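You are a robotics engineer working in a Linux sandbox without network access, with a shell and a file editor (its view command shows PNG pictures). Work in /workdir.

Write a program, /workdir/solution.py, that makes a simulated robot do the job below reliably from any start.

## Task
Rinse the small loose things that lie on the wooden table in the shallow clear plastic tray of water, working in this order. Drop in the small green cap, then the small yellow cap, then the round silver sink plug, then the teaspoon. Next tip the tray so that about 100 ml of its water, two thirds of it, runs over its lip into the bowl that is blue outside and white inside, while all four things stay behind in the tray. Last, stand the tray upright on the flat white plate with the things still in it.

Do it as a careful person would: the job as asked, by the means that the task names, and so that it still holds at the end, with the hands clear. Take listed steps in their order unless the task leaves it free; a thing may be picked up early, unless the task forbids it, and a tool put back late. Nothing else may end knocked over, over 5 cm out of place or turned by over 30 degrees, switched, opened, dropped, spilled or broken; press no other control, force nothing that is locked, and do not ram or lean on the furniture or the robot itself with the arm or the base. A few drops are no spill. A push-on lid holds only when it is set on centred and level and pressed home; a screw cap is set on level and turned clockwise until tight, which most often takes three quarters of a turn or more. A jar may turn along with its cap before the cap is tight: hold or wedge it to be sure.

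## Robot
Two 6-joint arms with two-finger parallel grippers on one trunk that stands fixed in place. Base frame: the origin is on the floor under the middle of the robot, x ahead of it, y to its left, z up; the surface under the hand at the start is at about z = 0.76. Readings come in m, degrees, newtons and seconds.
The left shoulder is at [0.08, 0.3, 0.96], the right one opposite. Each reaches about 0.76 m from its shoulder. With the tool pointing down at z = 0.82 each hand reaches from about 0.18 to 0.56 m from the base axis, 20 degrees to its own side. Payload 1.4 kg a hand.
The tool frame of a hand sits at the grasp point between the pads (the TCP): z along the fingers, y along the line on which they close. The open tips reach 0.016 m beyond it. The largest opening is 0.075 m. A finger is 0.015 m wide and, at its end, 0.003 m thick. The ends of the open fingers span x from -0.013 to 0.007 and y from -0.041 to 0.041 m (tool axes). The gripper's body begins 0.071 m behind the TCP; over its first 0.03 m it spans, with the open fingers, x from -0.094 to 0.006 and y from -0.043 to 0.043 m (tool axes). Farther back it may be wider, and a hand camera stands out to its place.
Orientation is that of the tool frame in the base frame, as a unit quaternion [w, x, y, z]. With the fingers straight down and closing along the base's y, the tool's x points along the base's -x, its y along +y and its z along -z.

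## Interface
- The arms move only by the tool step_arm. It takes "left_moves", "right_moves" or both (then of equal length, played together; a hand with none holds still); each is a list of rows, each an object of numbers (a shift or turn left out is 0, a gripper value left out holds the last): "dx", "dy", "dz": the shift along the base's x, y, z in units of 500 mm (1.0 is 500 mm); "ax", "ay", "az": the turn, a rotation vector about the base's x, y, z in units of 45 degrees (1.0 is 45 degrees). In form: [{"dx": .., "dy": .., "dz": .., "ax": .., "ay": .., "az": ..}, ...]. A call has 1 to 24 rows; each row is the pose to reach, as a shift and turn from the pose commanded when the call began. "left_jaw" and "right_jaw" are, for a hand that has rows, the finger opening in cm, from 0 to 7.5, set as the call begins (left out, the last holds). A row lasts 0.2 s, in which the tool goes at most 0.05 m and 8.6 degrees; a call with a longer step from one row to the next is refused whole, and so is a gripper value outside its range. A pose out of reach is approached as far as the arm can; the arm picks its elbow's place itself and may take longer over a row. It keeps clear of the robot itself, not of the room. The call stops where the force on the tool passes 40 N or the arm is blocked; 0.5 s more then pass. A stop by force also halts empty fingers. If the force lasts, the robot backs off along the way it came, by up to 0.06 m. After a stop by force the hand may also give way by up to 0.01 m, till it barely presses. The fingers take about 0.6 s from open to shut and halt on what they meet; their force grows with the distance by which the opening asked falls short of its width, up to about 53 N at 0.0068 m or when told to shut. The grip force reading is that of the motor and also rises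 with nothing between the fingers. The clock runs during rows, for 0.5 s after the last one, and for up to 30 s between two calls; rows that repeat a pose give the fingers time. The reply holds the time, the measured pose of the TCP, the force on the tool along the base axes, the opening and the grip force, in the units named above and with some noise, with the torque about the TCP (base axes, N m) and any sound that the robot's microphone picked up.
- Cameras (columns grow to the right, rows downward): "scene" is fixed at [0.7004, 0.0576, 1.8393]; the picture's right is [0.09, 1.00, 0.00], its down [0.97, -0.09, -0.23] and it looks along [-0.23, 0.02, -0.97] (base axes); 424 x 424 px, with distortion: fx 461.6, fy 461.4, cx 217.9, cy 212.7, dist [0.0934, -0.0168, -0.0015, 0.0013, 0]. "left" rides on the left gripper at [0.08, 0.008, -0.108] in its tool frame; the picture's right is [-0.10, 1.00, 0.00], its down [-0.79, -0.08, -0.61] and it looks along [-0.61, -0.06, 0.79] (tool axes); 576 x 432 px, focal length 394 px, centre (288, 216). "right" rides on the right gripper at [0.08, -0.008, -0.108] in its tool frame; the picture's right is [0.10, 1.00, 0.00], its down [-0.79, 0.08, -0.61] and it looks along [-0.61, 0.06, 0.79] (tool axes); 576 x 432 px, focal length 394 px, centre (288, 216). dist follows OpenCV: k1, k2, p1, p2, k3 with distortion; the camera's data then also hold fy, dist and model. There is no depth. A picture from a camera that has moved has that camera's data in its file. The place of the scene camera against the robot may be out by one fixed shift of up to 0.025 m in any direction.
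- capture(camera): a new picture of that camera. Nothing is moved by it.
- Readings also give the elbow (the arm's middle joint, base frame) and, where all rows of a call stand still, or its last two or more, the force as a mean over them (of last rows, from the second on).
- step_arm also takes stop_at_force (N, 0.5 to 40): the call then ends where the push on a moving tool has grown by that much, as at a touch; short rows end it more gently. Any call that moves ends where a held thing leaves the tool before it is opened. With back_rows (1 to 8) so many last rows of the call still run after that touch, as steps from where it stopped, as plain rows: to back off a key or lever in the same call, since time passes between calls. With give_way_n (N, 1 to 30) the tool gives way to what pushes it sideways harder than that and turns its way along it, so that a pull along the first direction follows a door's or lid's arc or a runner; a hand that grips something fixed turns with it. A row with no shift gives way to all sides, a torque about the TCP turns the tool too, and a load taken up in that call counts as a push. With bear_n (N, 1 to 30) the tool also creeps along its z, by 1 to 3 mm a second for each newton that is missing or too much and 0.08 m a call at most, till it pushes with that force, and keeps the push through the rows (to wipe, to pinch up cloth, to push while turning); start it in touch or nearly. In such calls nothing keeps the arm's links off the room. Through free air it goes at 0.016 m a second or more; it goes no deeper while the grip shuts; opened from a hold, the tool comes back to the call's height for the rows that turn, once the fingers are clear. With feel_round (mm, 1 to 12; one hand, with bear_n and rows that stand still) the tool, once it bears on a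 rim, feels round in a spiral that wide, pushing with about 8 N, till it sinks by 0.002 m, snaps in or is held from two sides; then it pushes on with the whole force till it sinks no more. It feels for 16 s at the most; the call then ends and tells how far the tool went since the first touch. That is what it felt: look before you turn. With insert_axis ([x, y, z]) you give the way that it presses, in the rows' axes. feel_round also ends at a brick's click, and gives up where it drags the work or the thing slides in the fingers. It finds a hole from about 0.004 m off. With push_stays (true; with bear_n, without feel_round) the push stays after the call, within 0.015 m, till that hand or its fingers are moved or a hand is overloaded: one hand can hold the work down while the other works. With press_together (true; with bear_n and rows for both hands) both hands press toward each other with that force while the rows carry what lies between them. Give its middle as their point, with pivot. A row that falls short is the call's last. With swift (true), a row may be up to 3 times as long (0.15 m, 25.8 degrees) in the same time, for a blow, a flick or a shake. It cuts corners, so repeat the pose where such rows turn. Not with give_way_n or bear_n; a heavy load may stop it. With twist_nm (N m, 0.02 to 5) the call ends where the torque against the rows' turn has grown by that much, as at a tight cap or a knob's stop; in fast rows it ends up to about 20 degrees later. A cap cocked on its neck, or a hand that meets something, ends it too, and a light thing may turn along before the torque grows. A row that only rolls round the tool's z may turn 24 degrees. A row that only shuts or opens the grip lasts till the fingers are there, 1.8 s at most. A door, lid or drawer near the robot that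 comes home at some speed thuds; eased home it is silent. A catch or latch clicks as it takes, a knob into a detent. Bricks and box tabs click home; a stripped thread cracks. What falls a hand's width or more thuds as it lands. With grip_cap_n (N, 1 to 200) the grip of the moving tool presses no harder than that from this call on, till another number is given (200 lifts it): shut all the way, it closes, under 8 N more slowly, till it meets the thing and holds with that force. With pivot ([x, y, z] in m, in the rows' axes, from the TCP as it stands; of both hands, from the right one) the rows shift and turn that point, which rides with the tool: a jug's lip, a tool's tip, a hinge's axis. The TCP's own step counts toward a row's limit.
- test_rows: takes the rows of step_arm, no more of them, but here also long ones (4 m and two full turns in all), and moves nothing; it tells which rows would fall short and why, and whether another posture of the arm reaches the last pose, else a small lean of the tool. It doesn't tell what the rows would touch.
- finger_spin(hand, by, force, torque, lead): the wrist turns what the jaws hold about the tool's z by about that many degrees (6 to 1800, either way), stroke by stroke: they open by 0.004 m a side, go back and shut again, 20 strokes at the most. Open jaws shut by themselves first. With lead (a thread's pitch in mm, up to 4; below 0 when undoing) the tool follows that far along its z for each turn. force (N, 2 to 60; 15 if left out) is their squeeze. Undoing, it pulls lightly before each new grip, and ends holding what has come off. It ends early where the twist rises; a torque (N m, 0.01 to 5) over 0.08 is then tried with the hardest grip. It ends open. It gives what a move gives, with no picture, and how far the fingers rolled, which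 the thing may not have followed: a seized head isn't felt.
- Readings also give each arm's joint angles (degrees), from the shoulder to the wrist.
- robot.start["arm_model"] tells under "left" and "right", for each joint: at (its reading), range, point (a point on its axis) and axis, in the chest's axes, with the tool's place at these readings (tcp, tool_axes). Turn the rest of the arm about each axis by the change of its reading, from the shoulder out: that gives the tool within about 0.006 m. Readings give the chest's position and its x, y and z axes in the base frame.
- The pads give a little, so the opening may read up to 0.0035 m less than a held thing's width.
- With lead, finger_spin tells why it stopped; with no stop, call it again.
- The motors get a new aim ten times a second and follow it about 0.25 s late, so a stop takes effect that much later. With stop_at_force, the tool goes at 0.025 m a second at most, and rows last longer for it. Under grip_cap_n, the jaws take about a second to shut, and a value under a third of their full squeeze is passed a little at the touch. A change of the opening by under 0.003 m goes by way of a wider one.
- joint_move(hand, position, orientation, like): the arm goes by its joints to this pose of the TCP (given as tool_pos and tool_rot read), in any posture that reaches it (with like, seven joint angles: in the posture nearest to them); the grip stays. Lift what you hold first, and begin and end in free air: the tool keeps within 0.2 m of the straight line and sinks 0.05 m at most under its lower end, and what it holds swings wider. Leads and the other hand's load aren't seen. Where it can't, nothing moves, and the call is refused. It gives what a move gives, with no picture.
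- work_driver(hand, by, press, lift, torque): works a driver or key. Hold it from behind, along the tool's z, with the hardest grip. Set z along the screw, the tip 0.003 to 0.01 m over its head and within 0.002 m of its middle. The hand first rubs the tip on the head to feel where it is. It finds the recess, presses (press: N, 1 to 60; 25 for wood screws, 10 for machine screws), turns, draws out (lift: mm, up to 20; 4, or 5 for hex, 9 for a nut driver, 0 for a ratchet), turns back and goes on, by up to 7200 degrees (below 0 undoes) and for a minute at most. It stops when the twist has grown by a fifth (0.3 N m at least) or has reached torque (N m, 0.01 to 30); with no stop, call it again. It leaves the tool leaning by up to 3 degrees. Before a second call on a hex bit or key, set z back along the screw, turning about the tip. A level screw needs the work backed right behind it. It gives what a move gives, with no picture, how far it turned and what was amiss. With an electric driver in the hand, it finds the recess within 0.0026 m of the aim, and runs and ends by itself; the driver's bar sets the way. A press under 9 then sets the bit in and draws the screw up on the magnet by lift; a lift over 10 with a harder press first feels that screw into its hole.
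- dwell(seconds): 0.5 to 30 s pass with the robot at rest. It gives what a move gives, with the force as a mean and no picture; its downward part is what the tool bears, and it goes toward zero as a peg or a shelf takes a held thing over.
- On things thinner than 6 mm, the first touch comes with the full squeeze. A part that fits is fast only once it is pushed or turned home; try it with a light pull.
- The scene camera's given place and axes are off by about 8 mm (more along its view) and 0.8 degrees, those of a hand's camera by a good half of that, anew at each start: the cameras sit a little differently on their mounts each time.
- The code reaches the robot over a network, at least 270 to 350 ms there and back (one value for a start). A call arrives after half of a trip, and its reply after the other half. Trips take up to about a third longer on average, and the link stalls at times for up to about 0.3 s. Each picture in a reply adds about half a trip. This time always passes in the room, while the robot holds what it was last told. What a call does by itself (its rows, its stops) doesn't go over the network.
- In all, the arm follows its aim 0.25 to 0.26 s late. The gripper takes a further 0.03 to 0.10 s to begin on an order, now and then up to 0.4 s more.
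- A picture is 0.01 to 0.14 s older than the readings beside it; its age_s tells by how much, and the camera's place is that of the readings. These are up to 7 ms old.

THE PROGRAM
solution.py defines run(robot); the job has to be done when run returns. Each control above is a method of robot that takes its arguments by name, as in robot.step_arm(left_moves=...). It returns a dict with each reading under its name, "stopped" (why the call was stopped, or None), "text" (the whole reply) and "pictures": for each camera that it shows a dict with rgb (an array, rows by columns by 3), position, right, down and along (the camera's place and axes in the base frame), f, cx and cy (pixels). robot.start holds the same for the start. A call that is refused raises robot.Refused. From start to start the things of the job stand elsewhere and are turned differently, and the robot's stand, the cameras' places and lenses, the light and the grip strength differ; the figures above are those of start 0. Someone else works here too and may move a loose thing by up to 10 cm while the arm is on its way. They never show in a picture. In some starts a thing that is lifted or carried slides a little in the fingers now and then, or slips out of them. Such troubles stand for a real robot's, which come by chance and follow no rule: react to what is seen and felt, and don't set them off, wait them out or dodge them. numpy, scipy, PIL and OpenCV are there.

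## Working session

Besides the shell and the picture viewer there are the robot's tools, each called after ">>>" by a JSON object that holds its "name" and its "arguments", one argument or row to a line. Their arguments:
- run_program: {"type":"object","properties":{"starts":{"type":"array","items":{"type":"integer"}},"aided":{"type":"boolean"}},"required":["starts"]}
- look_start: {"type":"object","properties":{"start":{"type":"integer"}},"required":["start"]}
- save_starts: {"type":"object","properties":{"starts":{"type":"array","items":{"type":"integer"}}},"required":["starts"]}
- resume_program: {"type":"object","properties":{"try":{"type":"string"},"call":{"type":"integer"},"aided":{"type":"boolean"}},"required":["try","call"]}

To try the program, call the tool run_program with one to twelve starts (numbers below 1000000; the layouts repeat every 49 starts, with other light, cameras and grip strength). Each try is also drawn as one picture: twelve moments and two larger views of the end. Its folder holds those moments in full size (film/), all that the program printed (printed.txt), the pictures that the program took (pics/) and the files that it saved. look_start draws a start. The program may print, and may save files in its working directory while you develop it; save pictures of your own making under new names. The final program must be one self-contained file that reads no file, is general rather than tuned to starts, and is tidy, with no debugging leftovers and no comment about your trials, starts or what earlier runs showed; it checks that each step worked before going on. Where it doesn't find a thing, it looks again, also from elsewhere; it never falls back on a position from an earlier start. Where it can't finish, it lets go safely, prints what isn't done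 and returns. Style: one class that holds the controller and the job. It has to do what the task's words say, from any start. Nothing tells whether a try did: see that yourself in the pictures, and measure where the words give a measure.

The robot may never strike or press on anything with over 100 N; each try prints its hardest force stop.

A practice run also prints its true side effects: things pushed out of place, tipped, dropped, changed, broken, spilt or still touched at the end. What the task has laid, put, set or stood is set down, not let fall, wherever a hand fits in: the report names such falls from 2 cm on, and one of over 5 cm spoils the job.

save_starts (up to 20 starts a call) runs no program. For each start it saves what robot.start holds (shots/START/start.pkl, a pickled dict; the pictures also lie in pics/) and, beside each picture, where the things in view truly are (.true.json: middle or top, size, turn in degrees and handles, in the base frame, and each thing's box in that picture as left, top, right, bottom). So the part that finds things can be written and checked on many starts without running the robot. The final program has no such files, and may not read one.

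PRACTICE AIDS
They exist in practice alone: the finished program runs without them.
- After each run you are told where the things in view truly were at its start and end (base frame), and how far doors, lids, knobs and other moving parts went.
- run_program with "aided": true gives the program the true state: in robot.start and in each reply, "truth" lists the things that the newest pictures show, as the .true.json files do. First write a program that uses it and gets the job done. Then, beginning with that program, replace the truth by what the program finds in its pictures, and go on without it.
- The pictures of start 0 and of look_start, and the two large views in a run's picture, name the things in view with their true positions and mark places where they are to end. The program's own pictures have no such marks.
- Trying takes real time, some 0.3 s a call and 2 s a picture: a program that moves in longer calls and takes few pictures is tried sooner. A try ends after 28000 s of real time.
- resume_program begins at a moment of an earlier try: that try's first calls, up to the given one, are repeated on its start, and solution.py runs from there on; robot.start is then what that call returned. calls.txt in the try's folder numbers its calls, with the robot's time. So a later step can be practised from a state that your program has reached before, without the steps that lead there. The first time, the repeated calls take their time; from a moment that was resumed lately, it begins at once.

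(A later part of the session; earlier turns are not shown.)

```bash
cd /workdir && cat dev/build.sh && dev/build.sh && wc -l solution.py && sed -n 1,330p solution.py
```

```text
#!/bin/bash
cd /workdir; cat src/[a-z]_*.py > solution.py
if [ -n "$1" ]; then sed "s/^EXTRA, DUMP = .*/EXTRA, DUMP = $1, $2/" dev/logwrap.py >> solution.py; fi
python3 -c "import solution" && wc -l solution.py
959 solution.py
959 solution.py
"""Rinse four small things in the tray, pour two thirds of its water into the bowl, stand it on the plate.

One Kalman filter holds the places of the things together with the errors of the arms and cameras,
and is fed with the outlines that the cameras see. Grasps and paths are chosen by trying many
poses against a model of the arm. Poses are 4 x 4 matrices; units are metres and degrees.
"""
from itertools import product, repeat
from types import SimpleNamespace

import cv2
import numpy as np
from scipy.spatial.transform import Rotation


def frame(position=(0, 0, 0), rotation=(0, 0, 0)):
    """Poses from positions and rotation vectors."""
    position, rotation = np.broadcast_arrays(position, rotation)
    pose = np.tile(np.eye(4), position.shape[:-1] + (1, 1))
    matrices = Rotation.from_rotvec(np.radians(rotation.reshape(-1, 3))).as_matrix()
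    pose[..., :3, :3] = matrices.reshape(position.shape + (3,))
    pose[..., :3, 3] = position
    return pose


def shift(x=0.0, y=0.0, z=0.0):
    return frame(position=np.stack(np.broadcast_arrays(x, y, z), -1))


def turn(x=0.0, y=0.0, z=0.0):
    return frame(rotation=np.stack(np.broadcast_arrays(x, y, z), -1))


def aim(heading, tilt, lean=0.0):
    """Fingers pointing down, then tilted toward the heading and leant to its side."""
    return turn(z=heading) @ turn(x=lean) @ turn(y=180 - tilt)


def rotation_of(pose):
    vectors = Rotation.from_matrix(pose[..., :3, :3].reshape(-1, 3, 3)).as_rotvec()
    return np.degrees(vectors).reshape(pose.shape[:-2] + (3,))


def heading_of(pose):
    return np.degrees(np.arctan2(-pose[..., 0, 1], pose[..., 1, 1]))


def moved(pose, points):
    return points @ np.swapaxes(pose[..., :3, :3], -1, -2) + pose[..., None, :3, 3]


def grid(*axes):
    """Every combination of the values, as one array for each axis."""
    return np.array(list(product(*axes)), float).T


def rounded(half_x, half_y, radius, z):
    """Points round a level rectangle with round corners."""
    angle = np.radians(np.arange(2.5, 360, 5))
    c, s = np.cos(angle), np.sin(angle)
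    return np.c_[(half_x - radius) * np.sign(c) + radius * c, (half_y - radius) * np.sign(s) + radius * s, 0 * c + z]


def ring(radius, z):
    return rounded(radius, radius, radius, z)


def sample(image, pixels):
    pixels = pixels.astype(np.float32)
    return cv2.remap(image, pixels[..., 0], pixels[..., 1], cv2.INTER_LINEAR)


inv, norm = np.linalg.inv, np.linalg.norm
Hitch = RuntimeError

TABLE = 0.76
GREEN, YELLOW, PLUG, SPOON = SMALL_THINGS = 'green cap', 'yellow cap', 'plug', 'teaspoon'
TRAY, BOWL, PLATE, FINGERS = 'tray', 'bowl', 'plate', 'fingers'
THINGS = YELLOW, GREEN, PLUG, BOWL, PLATE, TRAY, SPOON

# Convex parts whose outlines show in a picture, measured from the middle of each thing's foot.
SHAPE = {
    GREEN: [np.r_[ring(0.0127, 0), ring(0.0127, 0.0085), ring(0.0117, 0.0105)]],
    YELLOW: [np.r_[ring(0.0154, 0), ring(0.0154, 0.0107), ring(0.0144, 0.0127)]],
    PLUG: [np.r_[ring(0.0336, 0.0035), ring(0.0336, 0.0045)]],
    SPOON: [np.r_[grid([-0.07], [-0.0045, 0.0045], [0.003]).T, grid([-0.055], [-0.005, 0.005], [0.001]).T,
                  grid([0.026], [-0.002, 0.002], [0.0105, 0.0125]).T],
            moved(shift(0.0485, 0, 0.009) @ turn(y=9), np.r_[ring(0.0145, 0), ring(0.008, -0.0065)] * [1.48, 1, 1])],
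    TRAY: [np.r_[rounded(0.081, 0.045, 0.027, 0.06), rounded(0.072, 0.0315, 0.016, 0.0035)]],
    BOWL: [ring(0.0737, 0.0676)],
    PLATE: [ring(0.1, 0.019)],
}
HEIGHT = {GREEN: 0.011, YELLOW: 0.013, PLUG: 0.027, SPOON: 0.014, TRAY: 0.061, BOWL: 0.068, PLATE: 0.02}
WIDTH = {GREEN: 0.0265, YELLOW: 0.0306, PLUG: 0.02, SPOON: 0.005, TRAY: 0.006}
# Round a thin thing the fingers close most of the way this far short of their goal.
NARROW_AT = {SPOON: shift(z=0.0025), TRAY: shift(-0.003, 0, 0.018)}
SQUEEZE = {GREEN: 20, YELLOW: 20, PLUG: 25, SPOON: 30, TRAY: 200}
# Mixes of red, green and blue in which a thing is brighter than the wood, or than glare on the wood.
METAL, DARKER = (-1.0, 0.5, 0.5), (0.0, 0.0, -0.6)
COLOUR = {
    GREEN: [(-1.0, 1.0, 0.0)], YELLOW: [(-0.3, 1.0, -0.7)], PLUG: [METAL, DARKER], SPOON: [METAL, DARKER],
    TRAY: [(-0.7, 0.1, 0.9), DARKER], BOWL: [(0.0, 1.0, 0.0)], PLATE: [(-0.3, 0.5, 0.5), DARKER],
    FINGERS: [(-0.6, -0.4, 0.0)],
}
# Scores of a search from which a match is worth checking, and from which it is sure.
LIKELY, SURE = 0.4, 0.65

SIDE = {'left': 1, 'right': -1}
SHOULDER = {hand: shift(0.06, 0.3 * side, 0.96) for hand, side in SIDE.items()}
UPPER_ARM, FOREARM, FOREARM_BEND, WRIST = 0.264, 0.25224, 13.76, 0.074
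JOINT_LOW, JOINT_HIGH = np.array([[-75, -25, 36, -84, -84, -114], [75, 110, 150, 84, 84, 114]])
# A hand's pose is that of its fingertips, which lie here in the tool frame.
TIPS = shift(0.002, 0, 0.012)
WRIST_TO_TIPS = shift(0.044, 0, 0.1662) @ TIPS
# Sections of a finger from its tip up: z, farthest x, nearest x, thickness.
FINGER = np.array([[0.004, -0.007, 0.003, 0.0025], [-0.012, -0.016, 0.005, 0.0055], [-0.032, -0.031, 0.005, 0.009],
                   [-0.052, -0.052, 0.005, 0.018], [-0.078, -0.092, 0.005, 0.027]])
OPEN = 0.075
REST = {hand: shift(0.27, 0.33 * side, 0.98) @ aim(0, 10) for hand, side in SIDE.items()}
# Degrees by which each joint gives under the full tray, for each metre of lever.
GIVE = np.array([0, 3, 2.6, 16, 19, 6])
CLEAR = TABLE + 0.09
HOVER = shift(z=0.035)
POUR_ML, POUR_ANGLE, ML_PER_DEGREE = 100, 53, 3

# Usual size of the errors that the filter estimates.
SCENE_ERROR = [0.015, 0.015, 0.018, 0.6, 0.6, 0.6]
ARM_ERRORS = {
    'base': [0.009, 0.006, 0.006, 0.3, 0.7, 0.0], 'joints': [0.7, 0.7, 1.0, 3.0, 2.5, 3.0],
    'bend': [0.0, 0.6, 0.3, 0.3, 0.7, 0.5], 'play': [0.08, 0.1, 0.1, 0.2, 0.25, 0.35],
    'mount': [0.003, 0.003, 0.006, 0.5, 0.5, 0.6],
}
NEWLY_FOUND = [0.02, 0.02, 0, 0, 0, 6]
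NUDGED = [0.003, 0.003, 0, 0, 0, 2]


def forward(hand, joints):
    """Pose of the fingertips at these joint angles."""
    q = np.moveaxis(joints, -1, 0)
    slopes = np.radians([q[1], q[1] + q[2] - FOREARM_BEND, q[1] + q[2] + q[3]])
    out, up = (np.tensordot([UPPER_ARM, FOREARM, WRIST], f(slopes), 1) for f in (np.sin, np.cos))
    wrist = SHOULDER[hand] @ turn(z=q[0]) @ shift(0.02 + out, 0, up) @ turn(y=q[1] + q[2] + q[3])
    return wrist @ turn(x=q[4]) @ turn(z=q[5]) @ WRIST_TO_TIPS


def inverse(hand, pose):
    """Joint angles for a pose of the fingertips; a pose too far away gives a straight elbow."""
    wrist = inv(SHOULDER[hand]) @ pose @ inv(WRIST_TO_TIPS)
    x, y, z = np.moveaxis(wrist[..., :3, 3], -1, 0)
    swing = np.arctan2(y, x)
    m = turn(z=-np.degrees(swing)) @ wrist
    pitch = np.arctan2(m[..., 0, 2], m[..., 2, 2]) % (2 * np.pi)
    out, up = np.hypot(x, y) - 0.02 - WRIST * np.sin(pitch), z - WRIST * np.cos(pitch)
    elbow = np.arccos(np.clip((out ** 2 + up ** 2 - UPPER_ARM ** 2 - FOREARM ** 2) / (2 * UPPER_ARM * FOREARM), -1, 1))
    lift = np.arctan2(out, up) - np.arctan2(FOREARM * np.sin(elbow), UPPER_ARM + FOREARM * np.cos(elbow))
    elbow = elbow + np.radians(FOREARM_BEND)
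    lean, roll = np.arcsin(np.clip(-m[..., 1, 2], -1, 1)), np.arctan2(m[..., 1, 0], m[..., 1, 1])
    return np.degrees(np.stack([swing, lift, elbow, pitch - lift - elbow, lean, roll], -1))


def finger(side, opening, sections):
    return np.array([[x, side * (opening / 2 + y), z] for z, far, near, thickness in sections
                     for x, y in ((far, 0), (far, thickness / 2), (near, thickness), (near, 0))])


def tipped(angle):
    """Pose of the tray over the bowl's foot; its lip moves past the middle, as water clings and runs back."""
    x, z = (np.interp(angle, [0, 30, POUR_ANGLE], path) for path in ([0.01, 0.02, 0.03], [0.175, 0.125, 0.102]))
    return shift(x, 0, z) @ turn(y=angle) @ shift(-0.081, 0, -0.06)


class Rinser:
    """Controller and job."""

    def __init__(self, robot):
        self.robot = robot
        self.reading = robot.start
        self.command = {hand: self.read_pose(hand) for hand in SIDE}
        self.mount = {hand: inv(self.read_pose(hand)) @ self.given_camera(robot.start['pictures'][hand])
                      for hand in SIDE}
        self.joint_low = JOINT_LOW.copy()
        self.place = {}
        self.holder = {}
        self.in_tray = {}
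        self.taken_at = self.taken_width = None
        self.bearing = False
        self.doubted = {}
        self.looks_before = {}
        self.pour_angle = POUR_ANGLE
        self.poured = 0.0
        self.attempt = 0
        errors = {'scene': SCENE_ERROR, **{name: NEWLY_FOUND for name in THINGS},
                  **{(hand, part): size for hand in SIDE for part, size in ARM_ERRORS.items()}}
        self.slot = {key: np.arange(6 * i, 6 * i + 6) for i, key in enumerate(errors)}
        self.state = np.zeros(6 * len(errors))
        self.spread = np.diag(np.concatenate(list(errors.values())) ** 2)

    # ------------------------------------------------------------------ what is where

    def read_pose(self, hand):
        w, *xyz = self.reading[hand + '_tool_rot']
        rotation = np.degrees(Rotation.from_quat([*xyz, w]).as_rotvec())
        return frame(self.reading[hand + '_tool_pos'], rotation) @ TIPS

    def opening(self, hand):
        return self.reading[hand + '_opening']

    def error(self, key, state):
        values = state[..., self.slot[key]]
        return frame(values[..., :3], values[..., 3:])

    def joint_error(self, hand, joints, state):
        fixed, play, bend = (state[..., self.slot[hand, part]] for part in ('joints', 'play', 'bend'))
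        return fixed + play + bend * np.sin(np.radians(joints))

    def base_error(self, hand, state):
        return SHOULDER[hand] @ self.error((hand, 'base'), state) @ inv(SHOULDER[hand])

    def hand_pose(self, hand, state=None):
        """Where the fingertips truly are."""
        state = self.state if state is None else state
        joints = inverse(hand, self.read_pose(hand))
        return self.base_error(hand, state) @ forward(hand, joints + self.joint_error(hand, joints, state))

    def joints_for(self, hand, pose):
        """The joint readings at which the fingertips truly have this pose."""
        joints = inverse(hand, inv(self.base_error(hand, self.state)) @ pose)
        return joints - self.joint_error(hand, joints, self.state)

    def pose(self, name, state=None):
        state = self.state if state is None else state
        pose = self.place[name] @ self.error(name, state)
        return self.hand_pose(self.holder[name], state) @ pose if name in self.holder else pose

    def in_hand(self, name):
        return self.place[name] @ self.error(name, self.state)

    def forget(self, key, size):
        slot = self.slot[key]
        self.state[slot] = self.spread[slot] = self.spread[:, slot] = 0
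        self.doubt(key, size)

    def doubt(self, key, size):
        self.spread[self.slot[key], self.slot[key]] += np.square(size)

    def put(self, name, pose, size, hand=None):
        """Note that a thing is now at about this pose: in the room, or in the frame of the hand that holds it."""
        self.holder.pop(name, None)
        self.place[name] = pose
        if hand:
            self.holder[name] = hand
        self.forget(name, size)

    # ------------------------------------------------------------------ seeing

    @staticmethod
    def given_camera(picture):
        axes = Rotation.from_matrix(np.c_[picture['right'], picture['down'], picture['along']])
        return frame(picture['position'], np.degrees(axes.as_rotvec()))

    def camera_pose(self, view, state):
        if view.camera == 'scene':
            return view.given @ self.error('scene', state)
        return self.hand_pose(view.camera, state) @ self.mount[view.camera] @ self.error((view.camera, 'mount'), state)

    def pixels(self, view, points, state=None):
        seen = moved(inv(self.camera_pose(view, self.state if state is None else state)), points)
        x, y = np.moveaxis(seen[..., :2] / np.maximum(seen[..., 2:], 0.01), -1, 0)
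        k1, k2, p1, p2, k3 = view.distortion
        r2 = np.minimum(x * x + y * y, 1)
        gain = 1 + r2 * (k1 + r2 * (k2 + r2 * k3)) + 2 * (p1 * y + p2 * x)
        return np.stack([x * gain + p2 * r2, y * gain + p1 * r2], -1) * view.focal + view.centre

    def capture(self, camera):
        """A new picture, with a mask of what the arms leave free."""
        picture = self.robot.capture(camera=camera)['pictures'][camera]
        view = SimpleNamespace(
            camera=camera, given=self.given_camera(picture), distortion=picture.get('dist', np.zeros(5)),
            focal=np.array([picture['f'], picture.get('fy', picture['f'])]),
            centre=np.array([picture['cx'], picture['cy']]) - 0.5,
            rgb=cv2.GaussianBlur(np.asarray(picture['rgb'], np.float32), (0, 0), 0.7))
        view.free = np.pad(np.ones(np.subtract(view.rgb.shape[:2], 6), np.float32), 3)
        eye = inv(self.camera_pose(view, self.state))
        covers = [moved(self.pose(name), part) for name in self.holder for part in SHAPE[name]]
        for hand in SIDE:
            tips = self.hand_pose(hand)
            if hand == camera:
                self.forget((hand, 'play'), ARM_ERRORS['play'])
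                parts = [finger(side, self.opening(hand), FINGER[i:i + 2]) for side in (1, -1) for i in range(4)]
                covers += [moved(tips, part) for part in parts + [grid([-0.096, 0.005], [-0.06, 0.06], [-0.082]).T]]
                continue
            centres, radii = self.arm_balls(hand, tips, self.opening(hand))
            for pixel, depth, radius in zip(self.pixels(view, centres), moved(eye, centres)[:, 2], radii):
                if depth > 0.08:
                    size = int((radius + 0.008) * view.focal[0] / depth)
                    cv2.circle(view.free, (int(pixel[0]), int(pixel[1])), size, 0, -1)
        for cover in covers:
            hull = cv2.convexHull(self.pixels(view, cover).astype(np.int32))
            cv2.fillConvexPoly(view.free, hull, 0)
            cv2.polylines(view.free, [hull], True, 0, 8)
        return view

    @staticmethod
    def outline(parts, project, count=80):
        """Points of a thing that lie on its outline in a projection, and the outline's outward normals."""
        points, normals = [], []
        for part in parts:
            pixels = project(part)
            corners = cv2.convexHull(pixels.astype(np.float32), returnPoints=False)[:, 0]
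            corners = np.r_[corners, corners[0]]
            sides = np.diff(pixels[corners], axis=0)
            run = np.r_[0, np.cumsum(norm(sides, axis=1))]
            at = np.arange(0.5, run[-1], np.clip(6, run[-1] / (4 * count), max(1.5, run[-1] / count)))
            points.append(np.stack([np.interp(at, run, values) for values in part[corners].T], -1))
            along = sides[np.searchsorted(run, at) - 1]
            normals.append(along[:, ::-1] * [1, -1] / norm(along, axis=1)[:, None])
        return np.concatenate(points), np.concatenate(normals)

    def expect(self, view, name, state):
        """A thing's outline in pixels, its normals, and how each pixel moves with the state."""
        states = state + 1e-4 * np.eye(len(state) + 1, len(state), -1)
        if name == FINGERS:
            poses = self.hand_pose(view.camera, states)
            parts = [finger(side, self.opening(view.camera), FINGER[:2]) for side in (1, -1)]
        else:
            poses, parts = self.pose(name, states), SHAPE[name]
        points, normals = self.outline(parts, lambda part: self.pixels(view, moved(poses[0], part), state))
        if name == FINGERS:
            true_edge = points[:, 2] > FINGER[1, 0] + 1e-4
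            points, normals = points[true_edge], normals[true_edge]
        pixels = self.pixels(view, moved(poses, points), states)
```

```bash
cd /workdir && sed -n 330,660p solution.py
```

```text
        pixels = self.pixels(view, moved(poses, points), states)
        return pixels[0], normals, np.moveaxis(pixels[1:] - pixels[0], 0, -1) / 1e-4

    def track(self, view, name):
        """Match a thing's outline near where it is expected, and learn from it.

        Gives the share of the visible outline that matched: 0 if it isn't there, None if it is out of sight.
        """
        def edge(at, step):
            change = sample(view.rgb, at - step) - sample(view.rgb, at + step)
            return (change @ np.float32(COLOUR[name]).T).max(-1)

        free, grain = np.ones_like(view.free), 1.0
        if name != FINGERS:
            distance = norm((self.camera_pose(view, self.state) - self.pose(name))[:3, 3])
            free, grain = view.free, max(1.0, 0.0008 * view.focal[0] / distance)
        pixels, normals, slopes = self.expect(view, name, self.state)
        whole = min(len(pixels), 120)
        sizes, axes = np.linalg.eigh(self.spread)
        root = axes * np.sqrt(np.maximum(sizes, 0))
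        modes = root @ np.linalg.svd(slopes.reshape(-1, len(root)) @ root, full_matrices=False)[2][:6].T
        doubt = norm(slopes @ modes) / np.sqrt(len(pixels)) / grain
        least = np.interp(doubt, [6, 15], [0.25, 0.55])
        if sample(free, pixels[None]).sum() < (least + 0.1) * whole:
            return None

        # Try many states within the uncertainty, closing in on the one whose outline fits best.
        draws, best = np.random.default_rng(0).standard_normal((3000, 6)), np.zeros(6)
        for scale, count in ((1.5, 3000), (0.5, 800), (0.17, 400), (0.06, 200)):
            trials = best + scale * draws[:count]
            at = pixels + np.moveaxis(slopes @ modes @ trials.T, -1, 0)
            strength = np.clip(edge(at, grain * normals * np.clip(0.15 * scale * doubt, 1.5, 4)) / 25, -0.5, 1)
            shown = sample(free, at)
            scores = (strength * shown).sum(1) / np.maximum(shown.sum(1), 1.6 * least * whole)
            best = trials[(scores - 0.005 * (trials ** 2).sum(1)).argmax()]

        # Then pull each point to the edge next to it, in ever narrower bands.
        state = self.state + modes @ best
        for band in (4, 3, 2, 2):
            pixels, normals, slopes = self.expect(view, name, state)
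            steps = np.arange(-band, band + 0.1, 0.125)
            across = pixels[:, None] + grain * normals[:, None] * steps[:, None]
            strength = edge(across, grain ** 0.5 * normals[:, None])
            gaps = steps[strength.argmax(1)]
            shown = sample(free, across).min(1) > 0.99
            found = shown & (strength.max(1) > 8) & (abs(gaps) < band)
            if found.sum() < max((least + 0.2) * shown.sum(), least * whole):
                return 0.0
            gaps, normals = gaps[found], normals[found]
            rows = np.einsum('ni,nij->nj', normals, slopes[found]) / grain
            noise = np.diag(0.5 + band / 4 + 8 * (gaps / band) ** 2) + 0.12 + 0.08 * normals @ normals.T
            weights = inv(rows @ self.spread @ rows.T + noise * (4 if name in (SPOON, TRAY) else 1))
            pull = rows.T @ weights @ (gaps + rows @ (state - self.state))
            state = self.state + self.spread @ pull
        if pull @ self.spread @ pull > 25:
            return 0.0
        spread = self.spread - self.spread @ rows.T @ weights @ rows @ self.spread
        self.state, self.spread = state, (spread + spread.T) / 2
        return found.sum() / shown.sum()

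    def observe(self, view, names):
        """Track things in one view, dropping a match that spoils the others. Gives each one's result."""
        before, tries = (self.state, self.spread), []
        for left_out in (None, *names):
            if left_out and not tries[0][0][left_out]:
                continue
            self.state, self.spread = before
            matches = {name: None if name == left_out else self.track(view, name) for name in names}
            matches = {name: match or self.track(view, name) for name, match in matches.items()}
            tries.append((matches, self.state, self.spread))
            if 0 not in matches.values():
                break
        matches, self.state, self.spread = max(tries, key=lambda attempt: sum(filter(None, attempt[0].values())))
        return matches

    @staticmethod
    def evidence(name, plan, directions):
        """Maps of a top view: edges facing each direction, what looks like the thing, and bare table."""
        red, green, blue = np.moveaxis(plan, -1, 0)
        wood = cv2.erode(np.uint8((red > 1.5 * green) & (green > blue) & (red > 60)), np.ones((7, 7)))
        table, wood_red = np.zeros_like(wood), 255
        if wood.any():
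            cv2.fillConvexPoly(table, cv2.convexHull(cv2.findNonZero(wood)), 1)
            wood_red = np.median(red[wood > 0])
        stands_out = norm(plan - cv2.medianBlur(np.uint8(plan), 17), axis=-1)
        warm = blue > 2 * green - red - 12
        bare = table * (((red > 1.35 * green) | (red > wood_red)) & warm)
        if name == GREEN:
            like = (green > 1.1 * red) & (green > 1.05 * blue) & (green > 0.35 * wood_red)
        elif name == YELLOW:
            like = (blue < 0.7 * green) & (green > 0.6 * red) & (red > 0.9 * wood_red)
        elif name == SPOON:
            like, bare = (stands_out > 12) & (red < 1.8 * green), bare * (stands_out < 0.2 * red)
        else:
            like = (plan.min(2) > 0.5 * plan.max(2)) & (green > 0.3 * wood_red) & (warm | (name != TRAY))

        edges = np.zeros((len(directions),) + red.shape, np.float32)
        for mix in COLOUR[name]:
            bright = plan @ np.float32(mix)
            slope, broad = (np.stack(np.gradient(image)) for image in (bright, cv2.GaussianBlur(bright, (0, 0), 3)))
            heading = slope / (norm(slope, axis=0) + 1e-3)
            crisp = np.clip(((slope - broad) * heading).sum(0) / 2.5 - 0.3, 0, 1)
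            edges = np.maximum(edges, crisp * (8 * np.tensordot(-directions, heading, 1) - 7))
        slack = np.ones((2, 2) if name in SMALL_THINGS else (3, 3))
        edges = [cv2.blur(cv2.dilate(layer, slack), (2, 2), anchor=(0, 0)) for layer in edges]
        return edges, like * cv2.dilate(table, np.ones((21, 21))), bare

    def search(self, view, name):
        """Best match for a thing anywhere within the arms' reach: a score of up to one, and its pose."""
        step, corner, border = 0.002, np.array([0.16, -0.64]), 60
        everything = np.concatenate(SHAPE[name])
        cells = np.moveaxis(np.mgrid[:425, :670], 0, -1) * step + corner
        pixels = self.pixels(view, np.insert(cells, 2, TABLE + everything[abs(everything[:, 1]).argmax(), 2], -1))
        directions = np.float32(turn(z=np.arange(0, 360, 15))[:, :2, 0])
        free = sample(view.free, pixels)
        edges, like, bare = (free * layer for layer in self.evidence(name, sample(view.rgb, pixels), directions))
        cells = cells[border:-border, border:-border]
        distance = np.minimum(*(norm(cells - base[:2, 3], axis=-1) for base in SHOULDER.values()))
        allowed = np.float32(np.clip(((0.95 if name == PLATE else 0.84) - distance) / 0.16, 0, 1))
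        for other in set(self.place) - {name, SPOON, *self.holder}:
            local = (cells - self.pose(other)[:2, 3]) @ self.pose(other)[:2, :2]
            allowed *= norm(local / SHAPE[other][0][:, :2].max(0), axis=-1) > 1.1

        def mean_at(layers, spots):
            (rows, columns), spots = allowed.shape, np.round(spots / step).astype(int) + border
            return sum(layer[i:i + rows, j:j + columns] for layer, (i, j) in zip(layers, spots)) / len(spots)

        points, normals = self.outline(SHAPE[name], lambda part: part[:, :2] / step, 40)
        best = 0.0, None
        for yaw in {TRAY: range(0, 180, 4), SPOON: range(0, 360, 3)}.get(name, [0]):
            flat = turn(z=yaw)[:2, :2].T
            spots, out = points[:, :2] @ flat, normals @ flat
            on_edge, outside = [], []
            for quarter in turn(z=yaw + np.arange(45, 360, 90))[:, :2, 0]:
                part = out @ quarter > 0.7
                on_edge.append(mean_at([edges[k] for k in (out[part] @ directions.T).argmax(1)], spots[part]))
                outside.append(mean_at(repeat(bare), (spots + out * 0.014)[part][::2]))
            on_edge, outside = (0.7 * np.mean(maps, 0) + 0.3 * np.min(maps, 0) for maps in (on_edge, outside))
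            inside = mean_at(repeat(like), (spots - out * (0.003 if name == SPOON else 0.009))[::3])
            outside += 0.15 if name in SMALL_THINGS else 0.45
            scores = allowed * on_edge * np.minimum(inside + 0.15, 1) * np.minimum(outside, 1)
            cell = np.unravel_index(scores.argmax(), scores.shape)
            if scores[cell] > best[0]:
                best = scores[cell], shift(*cells[cell], TABLE) @ turn(z=yaw)
        return best

    @staticmethod
    def arm_balls(hand, pose, opening):
        """Balls that together fill the hand, its camera and the forearm: centres and radii."""
        balls = []
        for z in (0.003, -0.003, -0.01, -0.018, -0.027, -0.038, -0.052, -0.07):
            far, near, thickness = (np.interp(-z, -FINGER[:, 0], column) for column in FINGER.T[1:])
            r, y = thickness / 2, (opening + thickness) / 2
            balls += product(np.linspace(far + r, near - r, 3), (y, -y), [z], [r])
        balls += [(x, y, -0.095, 0.018) for x in (-0.08, -0.046, -0.012) for y in (-0.04, -0.013, 0.013, 0.04)]
        balls += [(-0.046, 0, z, 0.038) for z in (-0.135, -0.16, -0.19)]
        balls += [(x, 0, -0.134, 0.01) for x in (0.01, 0.03, 0.05, 0.07)] + [(0.087, 0.008 * SIDE[hand], -0.134, 0.02)]
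        balls = np.array(balls)
        q = np.moveaxis(inverse(hand, pose), -1, 0)
        elbow = SHOULDER[hand] @ turn(z=q[0]) @ shift(0.02) @ turn(y=q[1]) @ shift(z=UPPER_ARM) @ turn(y=q[2])
        forearm = moved(elbow, grid([-0.06], [0], np.linspace(0.03, 0.245, 6)).T)
        return np.concatenate([moved(pose, balls[:, :3]), forearm], -2), np.r_[balls[:, 3], [0.04] * 6]


    # ------------------------------------------------------------------ choosing poses

    def distance_from(self, name, points):
        """Distance of points from a standing thing; of the tray, from its walls."""
        half = np.concatenate(SHAPE[name])[:, :2].max(0)
        corner = 0.027 if name == TRAY else half.min()
        local = moved(inv(self.pose(name)), points)
        beyond, over = abs(local[..., :2]) - half + corner, local[..., 2] - HEIGHT[name]
        aside = norm(np.maximum(beyond, 0), axis=-1) + np.minimum(beyond.max(-1), 0) - corner
        if name == TRAY:
            aside = abs(aside + 0.003 - 0.1 * np.minimum(over, 0)) - 0.003
        return np.hypot(np.maximum(aside, 0), np.maximum(over, 0))

    def strain(self, hand, poses, opening, handled=None):
        """Cost of hand poses: it grows toward a joint's end or an obstacle, and is infinite where they bar the way."""
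        joints = self.joints_for(hand, poses)
        margins = np.minimum(joints - self.joint_low, JOINT_HIGH - joints)
        within = margins.min(-1) > 0
        costs = np.where(within, np.exp(-abs(margins) / 8).sum(-1), np.inf)
        if within.any():
            centres, radii = self.arm_balls(hand, poses[within], opening)
            distances = {name: self.distance_from(name, centres) for name in self.place if name != handled}
            distances['table'] = np.where(radii > 0.008, centres[..., 2] - TABLE, 1)
            for name, distance in distances.items():
                gaps = (distance - 1.2 * radii).min(-1)
                touching = 4 - gaps / 0.002 if name in SMALL_THINGS else np.inf
                costs[within] += np.where(gaps > 0, 2 * np.exp(-abs(gaps) / 0.006), touching)
        return costs

    @staticmethod
    def grips(name):
        """Ways to hold a thing, as poses of the hand in the thing's frame, and their costs."""
        if name == TRAY:
            heading, tilt = grid([-90, 90], [3, 15, 22, 29, 36, 44])
            depth = np.interp(tilt, [3, 15, 32, 44], [0.026, 0.034, 0.034, 0.026])
            over_rim = shift(-0.078, 0, 0.06) @ turn(y=-9.5) @ turn(z=heading)
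            return over_rim @ shift(depth * (tilt - 25) / 45, 0, -depth) @ aim(0, tilt), ((tilt - 24) / 22) ** 2
        if name == SPOON:
            heading, tilt, lean = grid([0, 180], [0, 15, 28, 38], [-28, -19, -10, 0, 10, 19, 28])
            poses = shift(0.007, 0, 0.0055 + abs(lean) * 0.00008) @ aim(heading, tilt, lean)
            return poses, ((tilt - 15) / 60) ** 2 + (lean / 18) ** 2
        tilt = np.array([0, 10, 20, 28, 35, 41, 46, 49])
        return shift(z=0.018 if name == PLUG else 0.006) @ aim(0, tilt), ((tilt - 15) / 50) ** 2

    def pick_poses(self, name):
        """The poses that a thing can be taken to have: it looks the same, or the fingers turn it so."""
        yaw = np.array({TRAY: [0, 180], SPOON: range(-48, 49, 12)}.get(name, range(0, 360, 10)))
        return (self.pose(name) @ turn(z=yaw))[:, None], (yaw / 32) ** 2 * (name == SPOON)

    def drop_poses(self, name):
        """Poses in the tray from which to let a small thing go."""
        if name == SPOON:
            yaw, side, pitch, roll = grid([0, 180], [-0.017, 0.017], [-10, 0, 10, 20], [-36, -18, 0, 18, 36])
            poses = turn(z=yaw) @ shift(0, side, 0.045 + abs(pitch) * 0.0006) @ turn(y=pitch) @ turn(x=roll)
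            toward_plug = self.in_tray.get(PLUG, 0) * np.cos(np.radians(yaw))
            costs = ((pitch - 6) / 25) ** 2 + (roll / 45) ** 2 + np.maximum(toward_plug, 0) / 0.02
        else:
            along, yaw, pitch = grid(np.arange(-3, 4) * 0.015, range(0, 360, 10), [-20, -10, 0, 10])
            poses = shift(along, 0, 0.043 if name == PLUG else 0.038) @ turn(z=yaw) @ turn(y=pitch)
            costs = (pitch / 30) ** 2 + ((along / 0.03) ** 4 if name == PLUG else 0.5 - abs(along) / 0.09)
            costs = costs + sum(abs(along - other) < 0.025 for other in self.in_tray.values())
        return (self.pose(TRAY) @ poses)[:, None], costs

    def pour_poses(self):
        """Ways round the bowl to tip the tray over it."""
        over_bowl = frame(self.pose(BOWL)[:3, 3]) @ turn(z=np.arange(0, 360, 10))
        return over_bowl[:, None] @ tipped(np.array([0, 30, POUR_ANGLE + 3])), np.zeros(len(over_bowl))

    def plate_poses(self):
        """Poses in which the tray's held end stands on the plate; a raised far end lets the arm reach farther."""
        short, yaw, raised = grid([0, 0.01, 0.02], range(0, 360, 10), [0, 5, 10, 15])
        poses = frame(self.pose(PLATE)[:3, 3]) @ shift(-short, 0, 0.012) @ turn(z=yaw)
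        poses = poses @ shift(-0.07) @ turn(y=-raised) @ shift(0.07)
        return poses[:, None], (short / 0.015) ** 2 + (raised / 10) ** 2

    def leg_costs(self, hand, name, grips, leg):
        """Cost of each grip with each way to do one leg of a thing's journey."""
        poses, costs = leg
        return self.strain(hand, poses @ grips[:, None, None], WIDTH[name] + 0.012, name).max(-1) + costs

    def best_grip(self, name, later_legs):
        """The hand and grip that suit a thing's whole journey best, and the hand's pose to take it."""
        grips, grip_costs = self.grips(name)
        first_leg, choices = self.pick_poses(name), []
        for hand in SIDE:
            first, *later = (self.leg_costs(hand, name, grips, leg) for leg in (first_leg, *later_legs))
            across = SIDE[hand] * (self.pose(name)[1, 3] - later_legs[0][0][..., 1, 3].mean()) < 0
            costs = first + (grip_costs + sum(leg.min(1) for leg in later))[:, None] + 0.6 * (across and name != TRAY)
            costs += np.random.default_rng(self.attempt).random(costs.shape[1]) * 0.4 * max(self.attempt - 1, 0)
            grip, way = np.unravel_index(costs.argmin(), costs.shape)
            choices.append((costs.min(), hand, grips[grip], first_leg[0][way, 0] @ grips[grip]))
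        cost, *choice = min(choices, key=lambda choice: choice[0])
        if np.isinf(cost):
            raise Hitch(f'no hand reaches the {name} and the place where it has to go')
        return choice

    def best_way(self, name, leg):
        """The pose in which the held thing best begins a leg of its journey."""
        costs = self.leg_costs(self.holder[name], name, inv(self.in_hand(name))[None], leg)[0]
        if np.isinf(costs.min()):
            raise Hitch(f'the place for the {name} is out of reach')
        return leg[0][costs.argmin(), 0]

    # ------------------------------------------------------------------ moving

    def send(self, hand, poses, jaw=None, **options):
        """One call of the arm: command these poses of the fingertips, row by row. Gives any trouble it met."""
        start, tools = self.command[hand] @ inv(TIPS), poses @ inv(TIPS)
        rows = np.c_[(tools - start)[:, :3, 3] / 0.5, rotation_of(tools @ inv(start)) / 45]
        options[hand + '_moves'] = [dict(zip(('dx', 'dy', 'dz', 'ax', 'ay', 'az'), row)) for row in rows.tolist()]
        if jaw is not None:
            options[hand + '_jaw'] = 100 * min(jaw, OPEN)
        self.reading = self.robot.step_arm(**options)
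        too_far = f'{hand} hand out of reach'
        trouble = self.reading['stopped'] or (too_far if too_far in self.reading['text'] else '')
        self.command[hand] = self.read_pose(hand) if trouble else poses[-1]
        # The force is reckoned from the motors, which works badly for a nearly straight arm.
        if 'force' in trouble and inverse(hand, poses)[:, 2].min() < self.joint_low[2] + 4:
            self.joint_low[2] += 4
        return trouble

    def set_jaw(self, hand, jaw, rows=3, **options):
        self.send(hand, np.array([self.command[hand]] * rows), jaw, **options)

    def follow(self, hand, poses, speed=1.0, exact=False, jaw=None):
        """Move the fingertips through these poses. An exact move keeps the command's lead over the soft arm."""
        joints = self.joints_for(hand, np.reshape(poses, (-1, 4, 4)))
        joints = np.r_[[inverse(hand, self.read_pose(hand))], joints]
        if self.bearing and self.holder.get(TRAY) == hand:
            heights = (forward(hand, joints[:, None] + np.eye(7, 6, -1)) @ self.in_hand(TRAY))[..., 2, 3]
            joints += (1 - self.poured / 280) * GIVE * np.degrees(heights[:, 1:] - heights[:, :1])
        lead = inverse(hand, self.command[hand]) - joints[0]
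        joints += lead * np.linspace(1, exact, len(joints))[:, None]
        joints += np.maximum(self.joint_low[2] - 2 - joints[:, 2:3], 0) * [0, -0.5, 1, -0.5, 0, 0]

        def along(at):
            return forward(hand, np.stack([np.interp(at, range(len(joints)), angles) for angles in joints.T], -1))

        fine = np.linspace(0, len(joints) - 1, 8 * len(joints) - 7)
        tools = along(fine) @ inv(TIPS)
        steps = inv(tools[:-1]) @ tools[1:]
        rows = np.maximum(norm(steps[:, :3, 3], axis=1) / 0.03, norm(rotation_of(steps), axis=1) / 5.2) / speed
        run = np.r_[0, np.cumsum(rows + 1e-6)]
        calls = int(np.ceil(run[-1] / 23))
        eased = (1 - np.cos(np.linspace(0, np.pi, int(np.ceil(run[-1] / calls)) + 1)[1:])) / 2
        for call in range(calls):
            at = np.interp((call + np.r_[eased, 1]) / calls * run[-1], run, fine)
            trouble = self.send(hand, along(at), jaw)
            if trouble:
                raise Hitch(trouble)

    def raised(self, hand, poses):
        """These poses, lifted till the hand and its load clear what stands on the table."""
        centres, radii = self.arm_balls(hand, poses, self.opening(hand))
        lowest = (centres[..., 2] - radii).min(-1)
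        for name in self.holder:
            corners = moved(poses @ self.in_hand(name), np.concatenate(SHAPE[name]))
            lowest = np.minimum(lowest, corners[..., 2].min(-1) - 0.025 * (name == TRAY))
        return shift(z=np.maximum(CLEAR - lowest, 0)) @ poses

    def pace(self):
        return 0.55 if TRAY in self.holder else 0.8 if self.holder else 1.0

    def rise(self, hand):
        now = self.hand_pose(hand)
        top = self.raised(hand, now)
        if top[2, 3] > now[2, 3] + 0.01:
```

```bash
cd /workdir && sed -n 660,960p solution.py
```

```text
        if top[2, 3] > now[2, 3] + 0.01:
            self.follow(hand, np.linspace(now, top, 5)[1:], 0.6 * self.pace(), exact=True)

    def travel(self, hand, goal, jaw=None):
        """Rise, then go to a safe height over the goal; the hand turns about the vertical, so a load stays level."""
        self.rise(hand)
        start, end = self.raised(hand, np.array([self.hand_pose(hand), goal])) @ inv(WRIST_TO_TIPS)
        swing = heading_of(end) - heading_of(start)
        share = np.linspace(0, 1, 13)[1:]
        tipping = rotation_of(turn(z=-swing) @ end @ inv(start))
        poses = turn(z=share * swing) @ frame(rotation=np.outer(share, tipping)) @ start
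        poses[:, :3, 3] = start[:3, 3] + np.outer(share, (end - start)[:3, 3])
        self.follow(hand, self.raised(hand, poses @ WRIST_TO_TIPS), self.pace(), jaw=jaw)

    def settle(self, hand, goal, tries=3):
        """Ease the fingertips into a pose close by, making up for the joints' friction. Gives the distance left."""
        for _ in range(tries):
            self.follow(hand, goal, 0.3, exact=True)
            left = norm((self.hand_pose(hand) - goal)[:3, 3])
            if left < 0.002:
                break
        return left

    def rest(self):
        """Take both hands out of the scene camera's way."""
        for hand in SIDE:
            if norm((self.hand_pose(hand) - REST[hand])[:3, 3]) > 0.05:
                self.travel(hand, REST[hand], OPEN)

    # ------------------------------------------------------------------ finding and checking

    def look(self, camera, wanted=()):
        """Take a picture, follow up the known things in it, and search it for wanted ones that are in doubt."""
        view = self.capture(camera)
        names = [name for name in THINGS if name in self.place and name not in self.holder]
        if camera != 'scene' and self.opening(camera) > 0.07:
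            names.insert(0, FINGERS)
        view.matches = self.observe(view, names)
        for name in (YELLOW, GREEN, PLATE, BOWL, TRAY, PLUG, SPOON):
            in_doubt = (view.matches.get(name) or 0) < 0.7 if camera == 'scene' else name not in self.place
            if name in wanted and in_doubt:
                score, pose = self.search(view, name)
                before = self.place.pop(name, pose)
                if score > LIKELY:
                    reversed_tray = name == TRAY and pose[:3, 0] @ before[:3, 0] < 0
                    self.put(name, pose @ turn(z=180 * reversed_tray), NEWLY_FOUND)
                    view.matches[name] = self.track(view, name)
                    if not view.matches[name] and (score < SURE or camera != 'scene'):
                        del self.place[name]
        return view

    def survey(self, hand, wanted=()):
        """Look over a hand's side of the table from several sides; this also shows how the arm is off."""
        tilt, lean = grid(range(0, 50, 5), range(-30, 31, 5))
        outward, nearer = ((0, 0), (15, 0.12), (-10, 0.1))[self.attempt % 3]
        for swing, distance, roll in ((25, 0.52, 0), (12, 0.5, 55), (30, 0.6, 10), (33, 0.52, -55)):
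            spot = SHOULDER[hand] @ turn(z=SIDE[hand] * (outward - swing)) @ shift(distance - nearer, 0, -0.2)
            poses = spot @ aim(-SIDE[hand] * roll, tilt, lean) @ shift(0.034, 0, -0.19)
            costs = self.strain(hand, poses, OPEN) + (tilt ** 2 + lean ** 2) / 40 ** 2
            self.travel(hand, poses[costs.argmin()], OPEN)
            self.look(hand, wanted)
        self.rest()

    def find(self, *names):
        """Make sure where these things are: from above, and if need be with each hand. Gives the view from above."""
        self.rest()
        for name in self.place:
            self.doubt(name, NUDGED)
        view = self.look('scene', {*names, *self.place})
        for hand in ('right', 'left'):
            if set(names) - set(self.place):
                self.survey(hand, names)
        for name in names:
            if name not in self.place:
                raise Hitch(f'the {name} is nowhere to be seen')
        return view

    def still_there(self, name, hand):
        """A last look at a thing. One that was doubted just before, yet found in the same place, is trusted."""
        pose, doubted_at = self.pose(name), self.doubted.pop(name, np.inf)
        self.doubt(name, NUDGED)
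        for camera in (hand, 'scene') if name in SMALL_THINGS else ('scene', hand):
            match = self.look(camera).matches[name]
            if match is not None:
                break
        if (match or 0) > (0.6 if name in SMALL_THINGS else 0.7) or norm((pose - doubted_at)[:2, 3]) < 0.006:
            return True
        self.doubted[name] = pose
        return False

    def change_in(self, view, name, awaited):
        """Share of a thing's middle that looks different from when the awaited thing was first looked for there."""
        points = grid(np.arange(-0.068, 0.069, 0.002), np.arange(-0.03, 0.031, 0.002), [0.02]).T
        now = sample(view.rgb, self.pixels(view, moved(self.pose(name), points))[None])
        return (norm(now - self.looks_before.setdefault(awaited, now), axis=-1) > 15).mean()

    def lies_on_table(self, view, name):
        return name in self.place or self.search(view, name)[0] > SURE

    def has_arrived(self, name):
        """Whether a thing is gone from the table and shows where it belongs."""
        target, share = (PLATE, 0.4) if name == TRAY else (TRAY, 0.03)
        view = self.find(target)
        return self.change_in(view, target, name) > share and not self.lies_on_table(view, name)

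    def blots_in_bowl(self, view):
        """Share of the bowl's white inside that looks coloured or dark."""
        points = np.concatenate([ring(radius, 0.02) for radius in 0.042 * np.sqrt(np.arange(0.02, 1, 0.05))])
        colours = sample(view.rgb, self.pixels(view, moved(self.pose(BOWL), points))[None])[0]
        return ((colours / (np.median(colours, 0) + 1)).min(1) < 0.6).mean()

    def water_in_bowl(self, view):
        """Millilitres in the bowl, judged by the width of the water's surface; 0 if no water shows."""
        radii = np.arange(0.03, 0.064, 0.0002)[:, None, None]
        rings = (ring(1, 0) * (radii + beyond) + (0.7 * radii - 0.012) * [0, 0, 1] for beyond in (-0.002, 0.002))
        inside, outside = (self.pixels(view, moved(self.pose(BOWL), points)) for points in rings)
        free = sample(view.free, inside) * sample(view.free, outside)
        darker = 1 - sample(view.rgb, inside)[..., 0] / (sample(view.rgb, outside)[..., 0] + 1)
        edges = (np.clip(darker, -0.1, 0.25) * free).sum(1) / np.maximum(free.sum(1), 36)
        return 107 * (radii.flat[edges.argmax()] / 0.0535) ** 3.4 if edges.max() > 0.07 else 0.0

    # ------------------------------------------------------------------ handling things

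    def pick_up(self, name, *later_legs):
        hand, grip, goal = self.best_grip(name, later_legs)
        on_thing = inv(self.pose(name)) @ goal
        lead_in = inv(grip) @ NARROW_AT.get(name, frame()) @ grip
        self.travel(hand, goal, WIDTH[name] + 0.025)
        self.follow(hand, HOVER @ goal @ lead_in, 0.5, exact=True)
        if not self.still_there(name, hand):
            raise Hitch(f'the {name} is not where it was')
        goal = self.pose(name) @ on_thing
        if name in NARROW_AT:
            self.settle(hand, goal @ lead_in, 2)
            self.set_jaw(hand, WIDTH[name] + 0.008)
        if self.settle(hand, goal) > (0.012 if name == TRAY else 0.008):
            raise Hitch(f'the fingers did not get round the {name}')
        self.set_jaw(hand, 0, 5, grip_cap_n=SQUEEZE[name])
        if abs(self.opening(hand) - WIDTH[name]) > 0.004:
            raise Hitch(f'the fingers missed the {name}')
        self.taken_at, self.taken_width = self.hand_pose(hand), self.opening(hand)
        x, _, z = (inv(self.taken_at) @ goal)[:3, 3]
        self.put(name, shift(x, 0, z) @ inv(grip), NUDGED, hand)
        if name == TRAY:
            self.bearing = True
            self.follow(hand, shift(z=0.015) @ self.taken_at, 0.2)
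        self.rise(hand)
        self.check_hold(name)

    def check_hold(self, name):
        opening = self.opening(self.holder[name])
        if opening < 0.001:
            raise Hitch(f'the {name} slipped out of the fingers')
        if name == TRAY and opening > self.taken_width + 0.0006:
            raise Hitch('the tray slid in the fingers')

    def bring(self, name, target, ways):
        """Carry the held thing to just over the best of its poses at the target. Gives that pose."""
        hand = self.holder[name]
        for _ in range(3):
            pose = self.best_way(name, ways())
            on_target, goal = inv(self.pose(target)) @ pose, pose @ inv(self.in_hand(name))
            self.travel(hand, goal)
            if target != BOWL:
                self.follow(hand, HOVER @ goal, 0.4, exact=True)
            self.check_hold(name)
            if self.still_there(target, hand):
                return self.pose(target) @ on_target
            self.travel(hand, self.taken_at)
            self.look('scene', [target])
            if target not in self.place:
                break
        raise Hitch(f'the {target} is not where it was')

    def release(self, name, by):
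        hand = self.holder.pop(name)
        del self.place[name]
        self.set_jaw(hand, self.opening(hand) + by, 4)
        self.rise(hand)

    def set_down(self, name, pose):
        """Lower the held thing till it stands, hand its weight over, and open the fingers little by little."""
        hand = self.holder[name]
        goal = pose @ inv(self.in_hand(name))
        self.settle(hand, shift(z=0.004) @ goal, 1)
        self.bearing = False
        self.follow(hand, shift(z=-0.003) @ goal, 0.2)
        for wider in (0.004, 0.008, 0.012):
            self.set_jaw(hand, WIDTH[name] + wider)
        self.release(name, 0.012)

    def let_go(self):
        """Put back what is still held, and clear the hands."""
        for name, hand in list(self.holder.items()):
            self.set_jaw(hand, 0, 5)
            if self.opening(hand) > 0.001:
                self.travel(hand, self.taken_at)
                self.follow(hand, HOVER @ self.taken_at, 0.4, exact=True)
                self.set_down(name, self.taken_at @ self.in_hand(name))
            else:
                self.release(name, 0.025)
        for hand in SIDE:
            if self.reading[hand + '_grasp_force'] > 5:
                self.set_jaw(hand, self.opening(hand) + 0.02)
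        self.rest()

    # ------------------------------------------------------------------ the job

    def get_bearings(self):
        self.find(*THINGS)
        for hand in SIDE:
            self.survey(hand)
        self.change_in(self.find(PLATE), PLATE, TRAY)

    def rinse(self, name):
        if self.has_arrived(name):
            return
        if name not in self.place:
            self.find(name, TRAY)
        self.pick_up(name, self.drop_poses(name))
        hand, pose = self.holder[name], self.bring(name, TRAY, lambda: self.drop_poses(name))
        self.settle(hand, shift(z=0.022) @ pose @ inv(self.in_hand(name)), 2)
        self.settle(hand, pose @ inv(self.in_hand(name)), 1)
        self.release(name, 0.008)
        if not self.has_arrived(name):
            raise Hitch(f'the {name} did not land in the tray')
        self.in_tray[name] = (inv(self.pose(TRAY)) @ pose)[0, 3]

    def tip_over_bowl(self, angle):
        hand, over_bowl = self.holder[TRAY], self.bring(TRAY, BOWL, self.pour_poses) @ inv(tipped(0))

        def tip(end, speed):
            start = np.degrees(np.arcsin(-self.pose(TRAY)[2, 0]))
            poses = over_bowl @ tipped(np.linspace(start, end, 7)[1:]) @ inv(self.in_hand(TRAY))
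            self.follow(hand, poses, speed, exact=end > start > 20)

        try:
            tip(30, 0.4)
            tip((30 + angle) / 2, 0.15)
            tip(angle, 0.15)
            self.reading = self.robot.dwell(seconds=2)
        finally:
            tip(0, 0.5)

    def pour(self):
        while self.poured < 0.87 * POUR_ML and self.pour_angle <= POUR_ANGLE + 8:
            if TRAY not in self.holder:
                self.find(TRAY, BOWL, PLATE)
                self.pick_up(TRAY, self.pour_poses(), self.plate_poses())
            self.tip_over_bowl(self.pour_angle)
            self.travel(self.holder[TRAY], self.taken_at)
            self.poured = self.water_in_bowl(self.look('scene')) or POUR_ML
            self.pour_angle += min((POUR_ML - self.poured) / ML_PER_DEGREE, 8)

    def stand_on_plate(self):
        if TRAY not in self.holder:
            if self.has_arrived(TRAY):
                return
            self.find(TRAY, PLATE)
            self.pick_up(TRAY, self.plate_poses())
        self.set_down(TRAY, self.bring(TRAY, PLATE, self.plate_poses))

    def check_result(self):
        view = self.find(BOWL, PLATE)
        self.poured = self.water_in_bowl(view)
        if self.change_in(view, PLATE, TRAY) < 0.4:
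            raise Hitch('the tray does not show on the plate')
        if self.blots_in_bowl(view) > 0.04 or any(self.lies_on_table(view, name) for name in SMALL_THINGS):
            raise Hitch('one of the small things is no longer in the tray')
        if abs(self.poured - POUR_ML) > 0.25 * POUR_ML:
            raise Hitch(f'the bowl shows about {self.poured:.0f} ml')

    def persist(self, step, *things):
        """Do a step, starting it afresh after a hitch. Gives the last hitch if it never worked."""
        hitch = None
        for self.attempt in range(6):
            try:
                if hitch:
                    self.let_go()
                return step(*things)
            except (Hitch, self.robot.Refused) as error:
                hitch = error
        return hitch

    def run(self):
        steps = [('find the things', self.get_bearings),
                 *((f'drop the {name} into the tray', self.rinse, name) for name in SMALL_THINGS),
                 ('pour into the bowl', self.pour), ('stand the tray on the plate', self.stand_on_plate),
                 ('confirm the result', self.check_result)]
        for number, (_, *step) in enumerate(steps):
            hitch = self.persist(*step)
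            if hitch:
                self.persist(self.let_go)
                print(f'Stopped: {hitch}. Not done: ' + '; '.join(step[0] for step in steps[number:]) + '.')
                return
        print(f'Done: the tray stands on the plate, and the bowl shows about {self.poured:.0f} ml.')


def run(robot):
    Rinser(robot).run()
```

```bash
cd /workdir && tail -n 3 src/b_see.py | cat -A | cut -c1-60; head -n 3 src/c_plan.py | cat -A | cut -c1-60; grep -n -B3 "choosing poses" src/*.py | cut -c1-100
```

```text
        forearm = moved(elbow, grid([-0.06], [0], np.linspac
        return np.concatenate([moved(pose, balls[:, :3]), fo
$
$
    # ------------------------------------------------------
$
src/c_plan.py-1-
src/c_plan.py:2:    # ------------------------------------------------------------------ choosing po
```

```bash
cd /workdir && sed -i '1{/^$/d}' src/c_plan.py && dev/build.sh && grep -n -B3 "choosing poses" solution.py | cut -c1-80; grep -nE "open\(|import |truth|pickle|print\(" solution.py; md5sum solution.py
```

```text
958 solution.py
490-        forearm = moved(elbow, grid([-0.06], [0], np.linspace(0.03, 0.245, 6
491-        return np.concatenate([moved(pose, balls[:, :3]), forearm], -2), np.
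492-
493:    # ------------------------------------------------------------------ cho
7:from itertools import product, repeat
8:from types import SimpleNamespace
10:import cv2
11:import numpy as np
12:from scipy.spatial.transform import Rotation
952:                print(f'Stopped: {hitch}. Not done: ' + '; '.join(step[0] for step in steps[number:]) + '.')
954:        print(f'Done: the tray stands on the plate, and the bowl shows about {self.poured:.0f} ml.')
d3abb3a911904ad301733f679e58d6a0  solution.py
```

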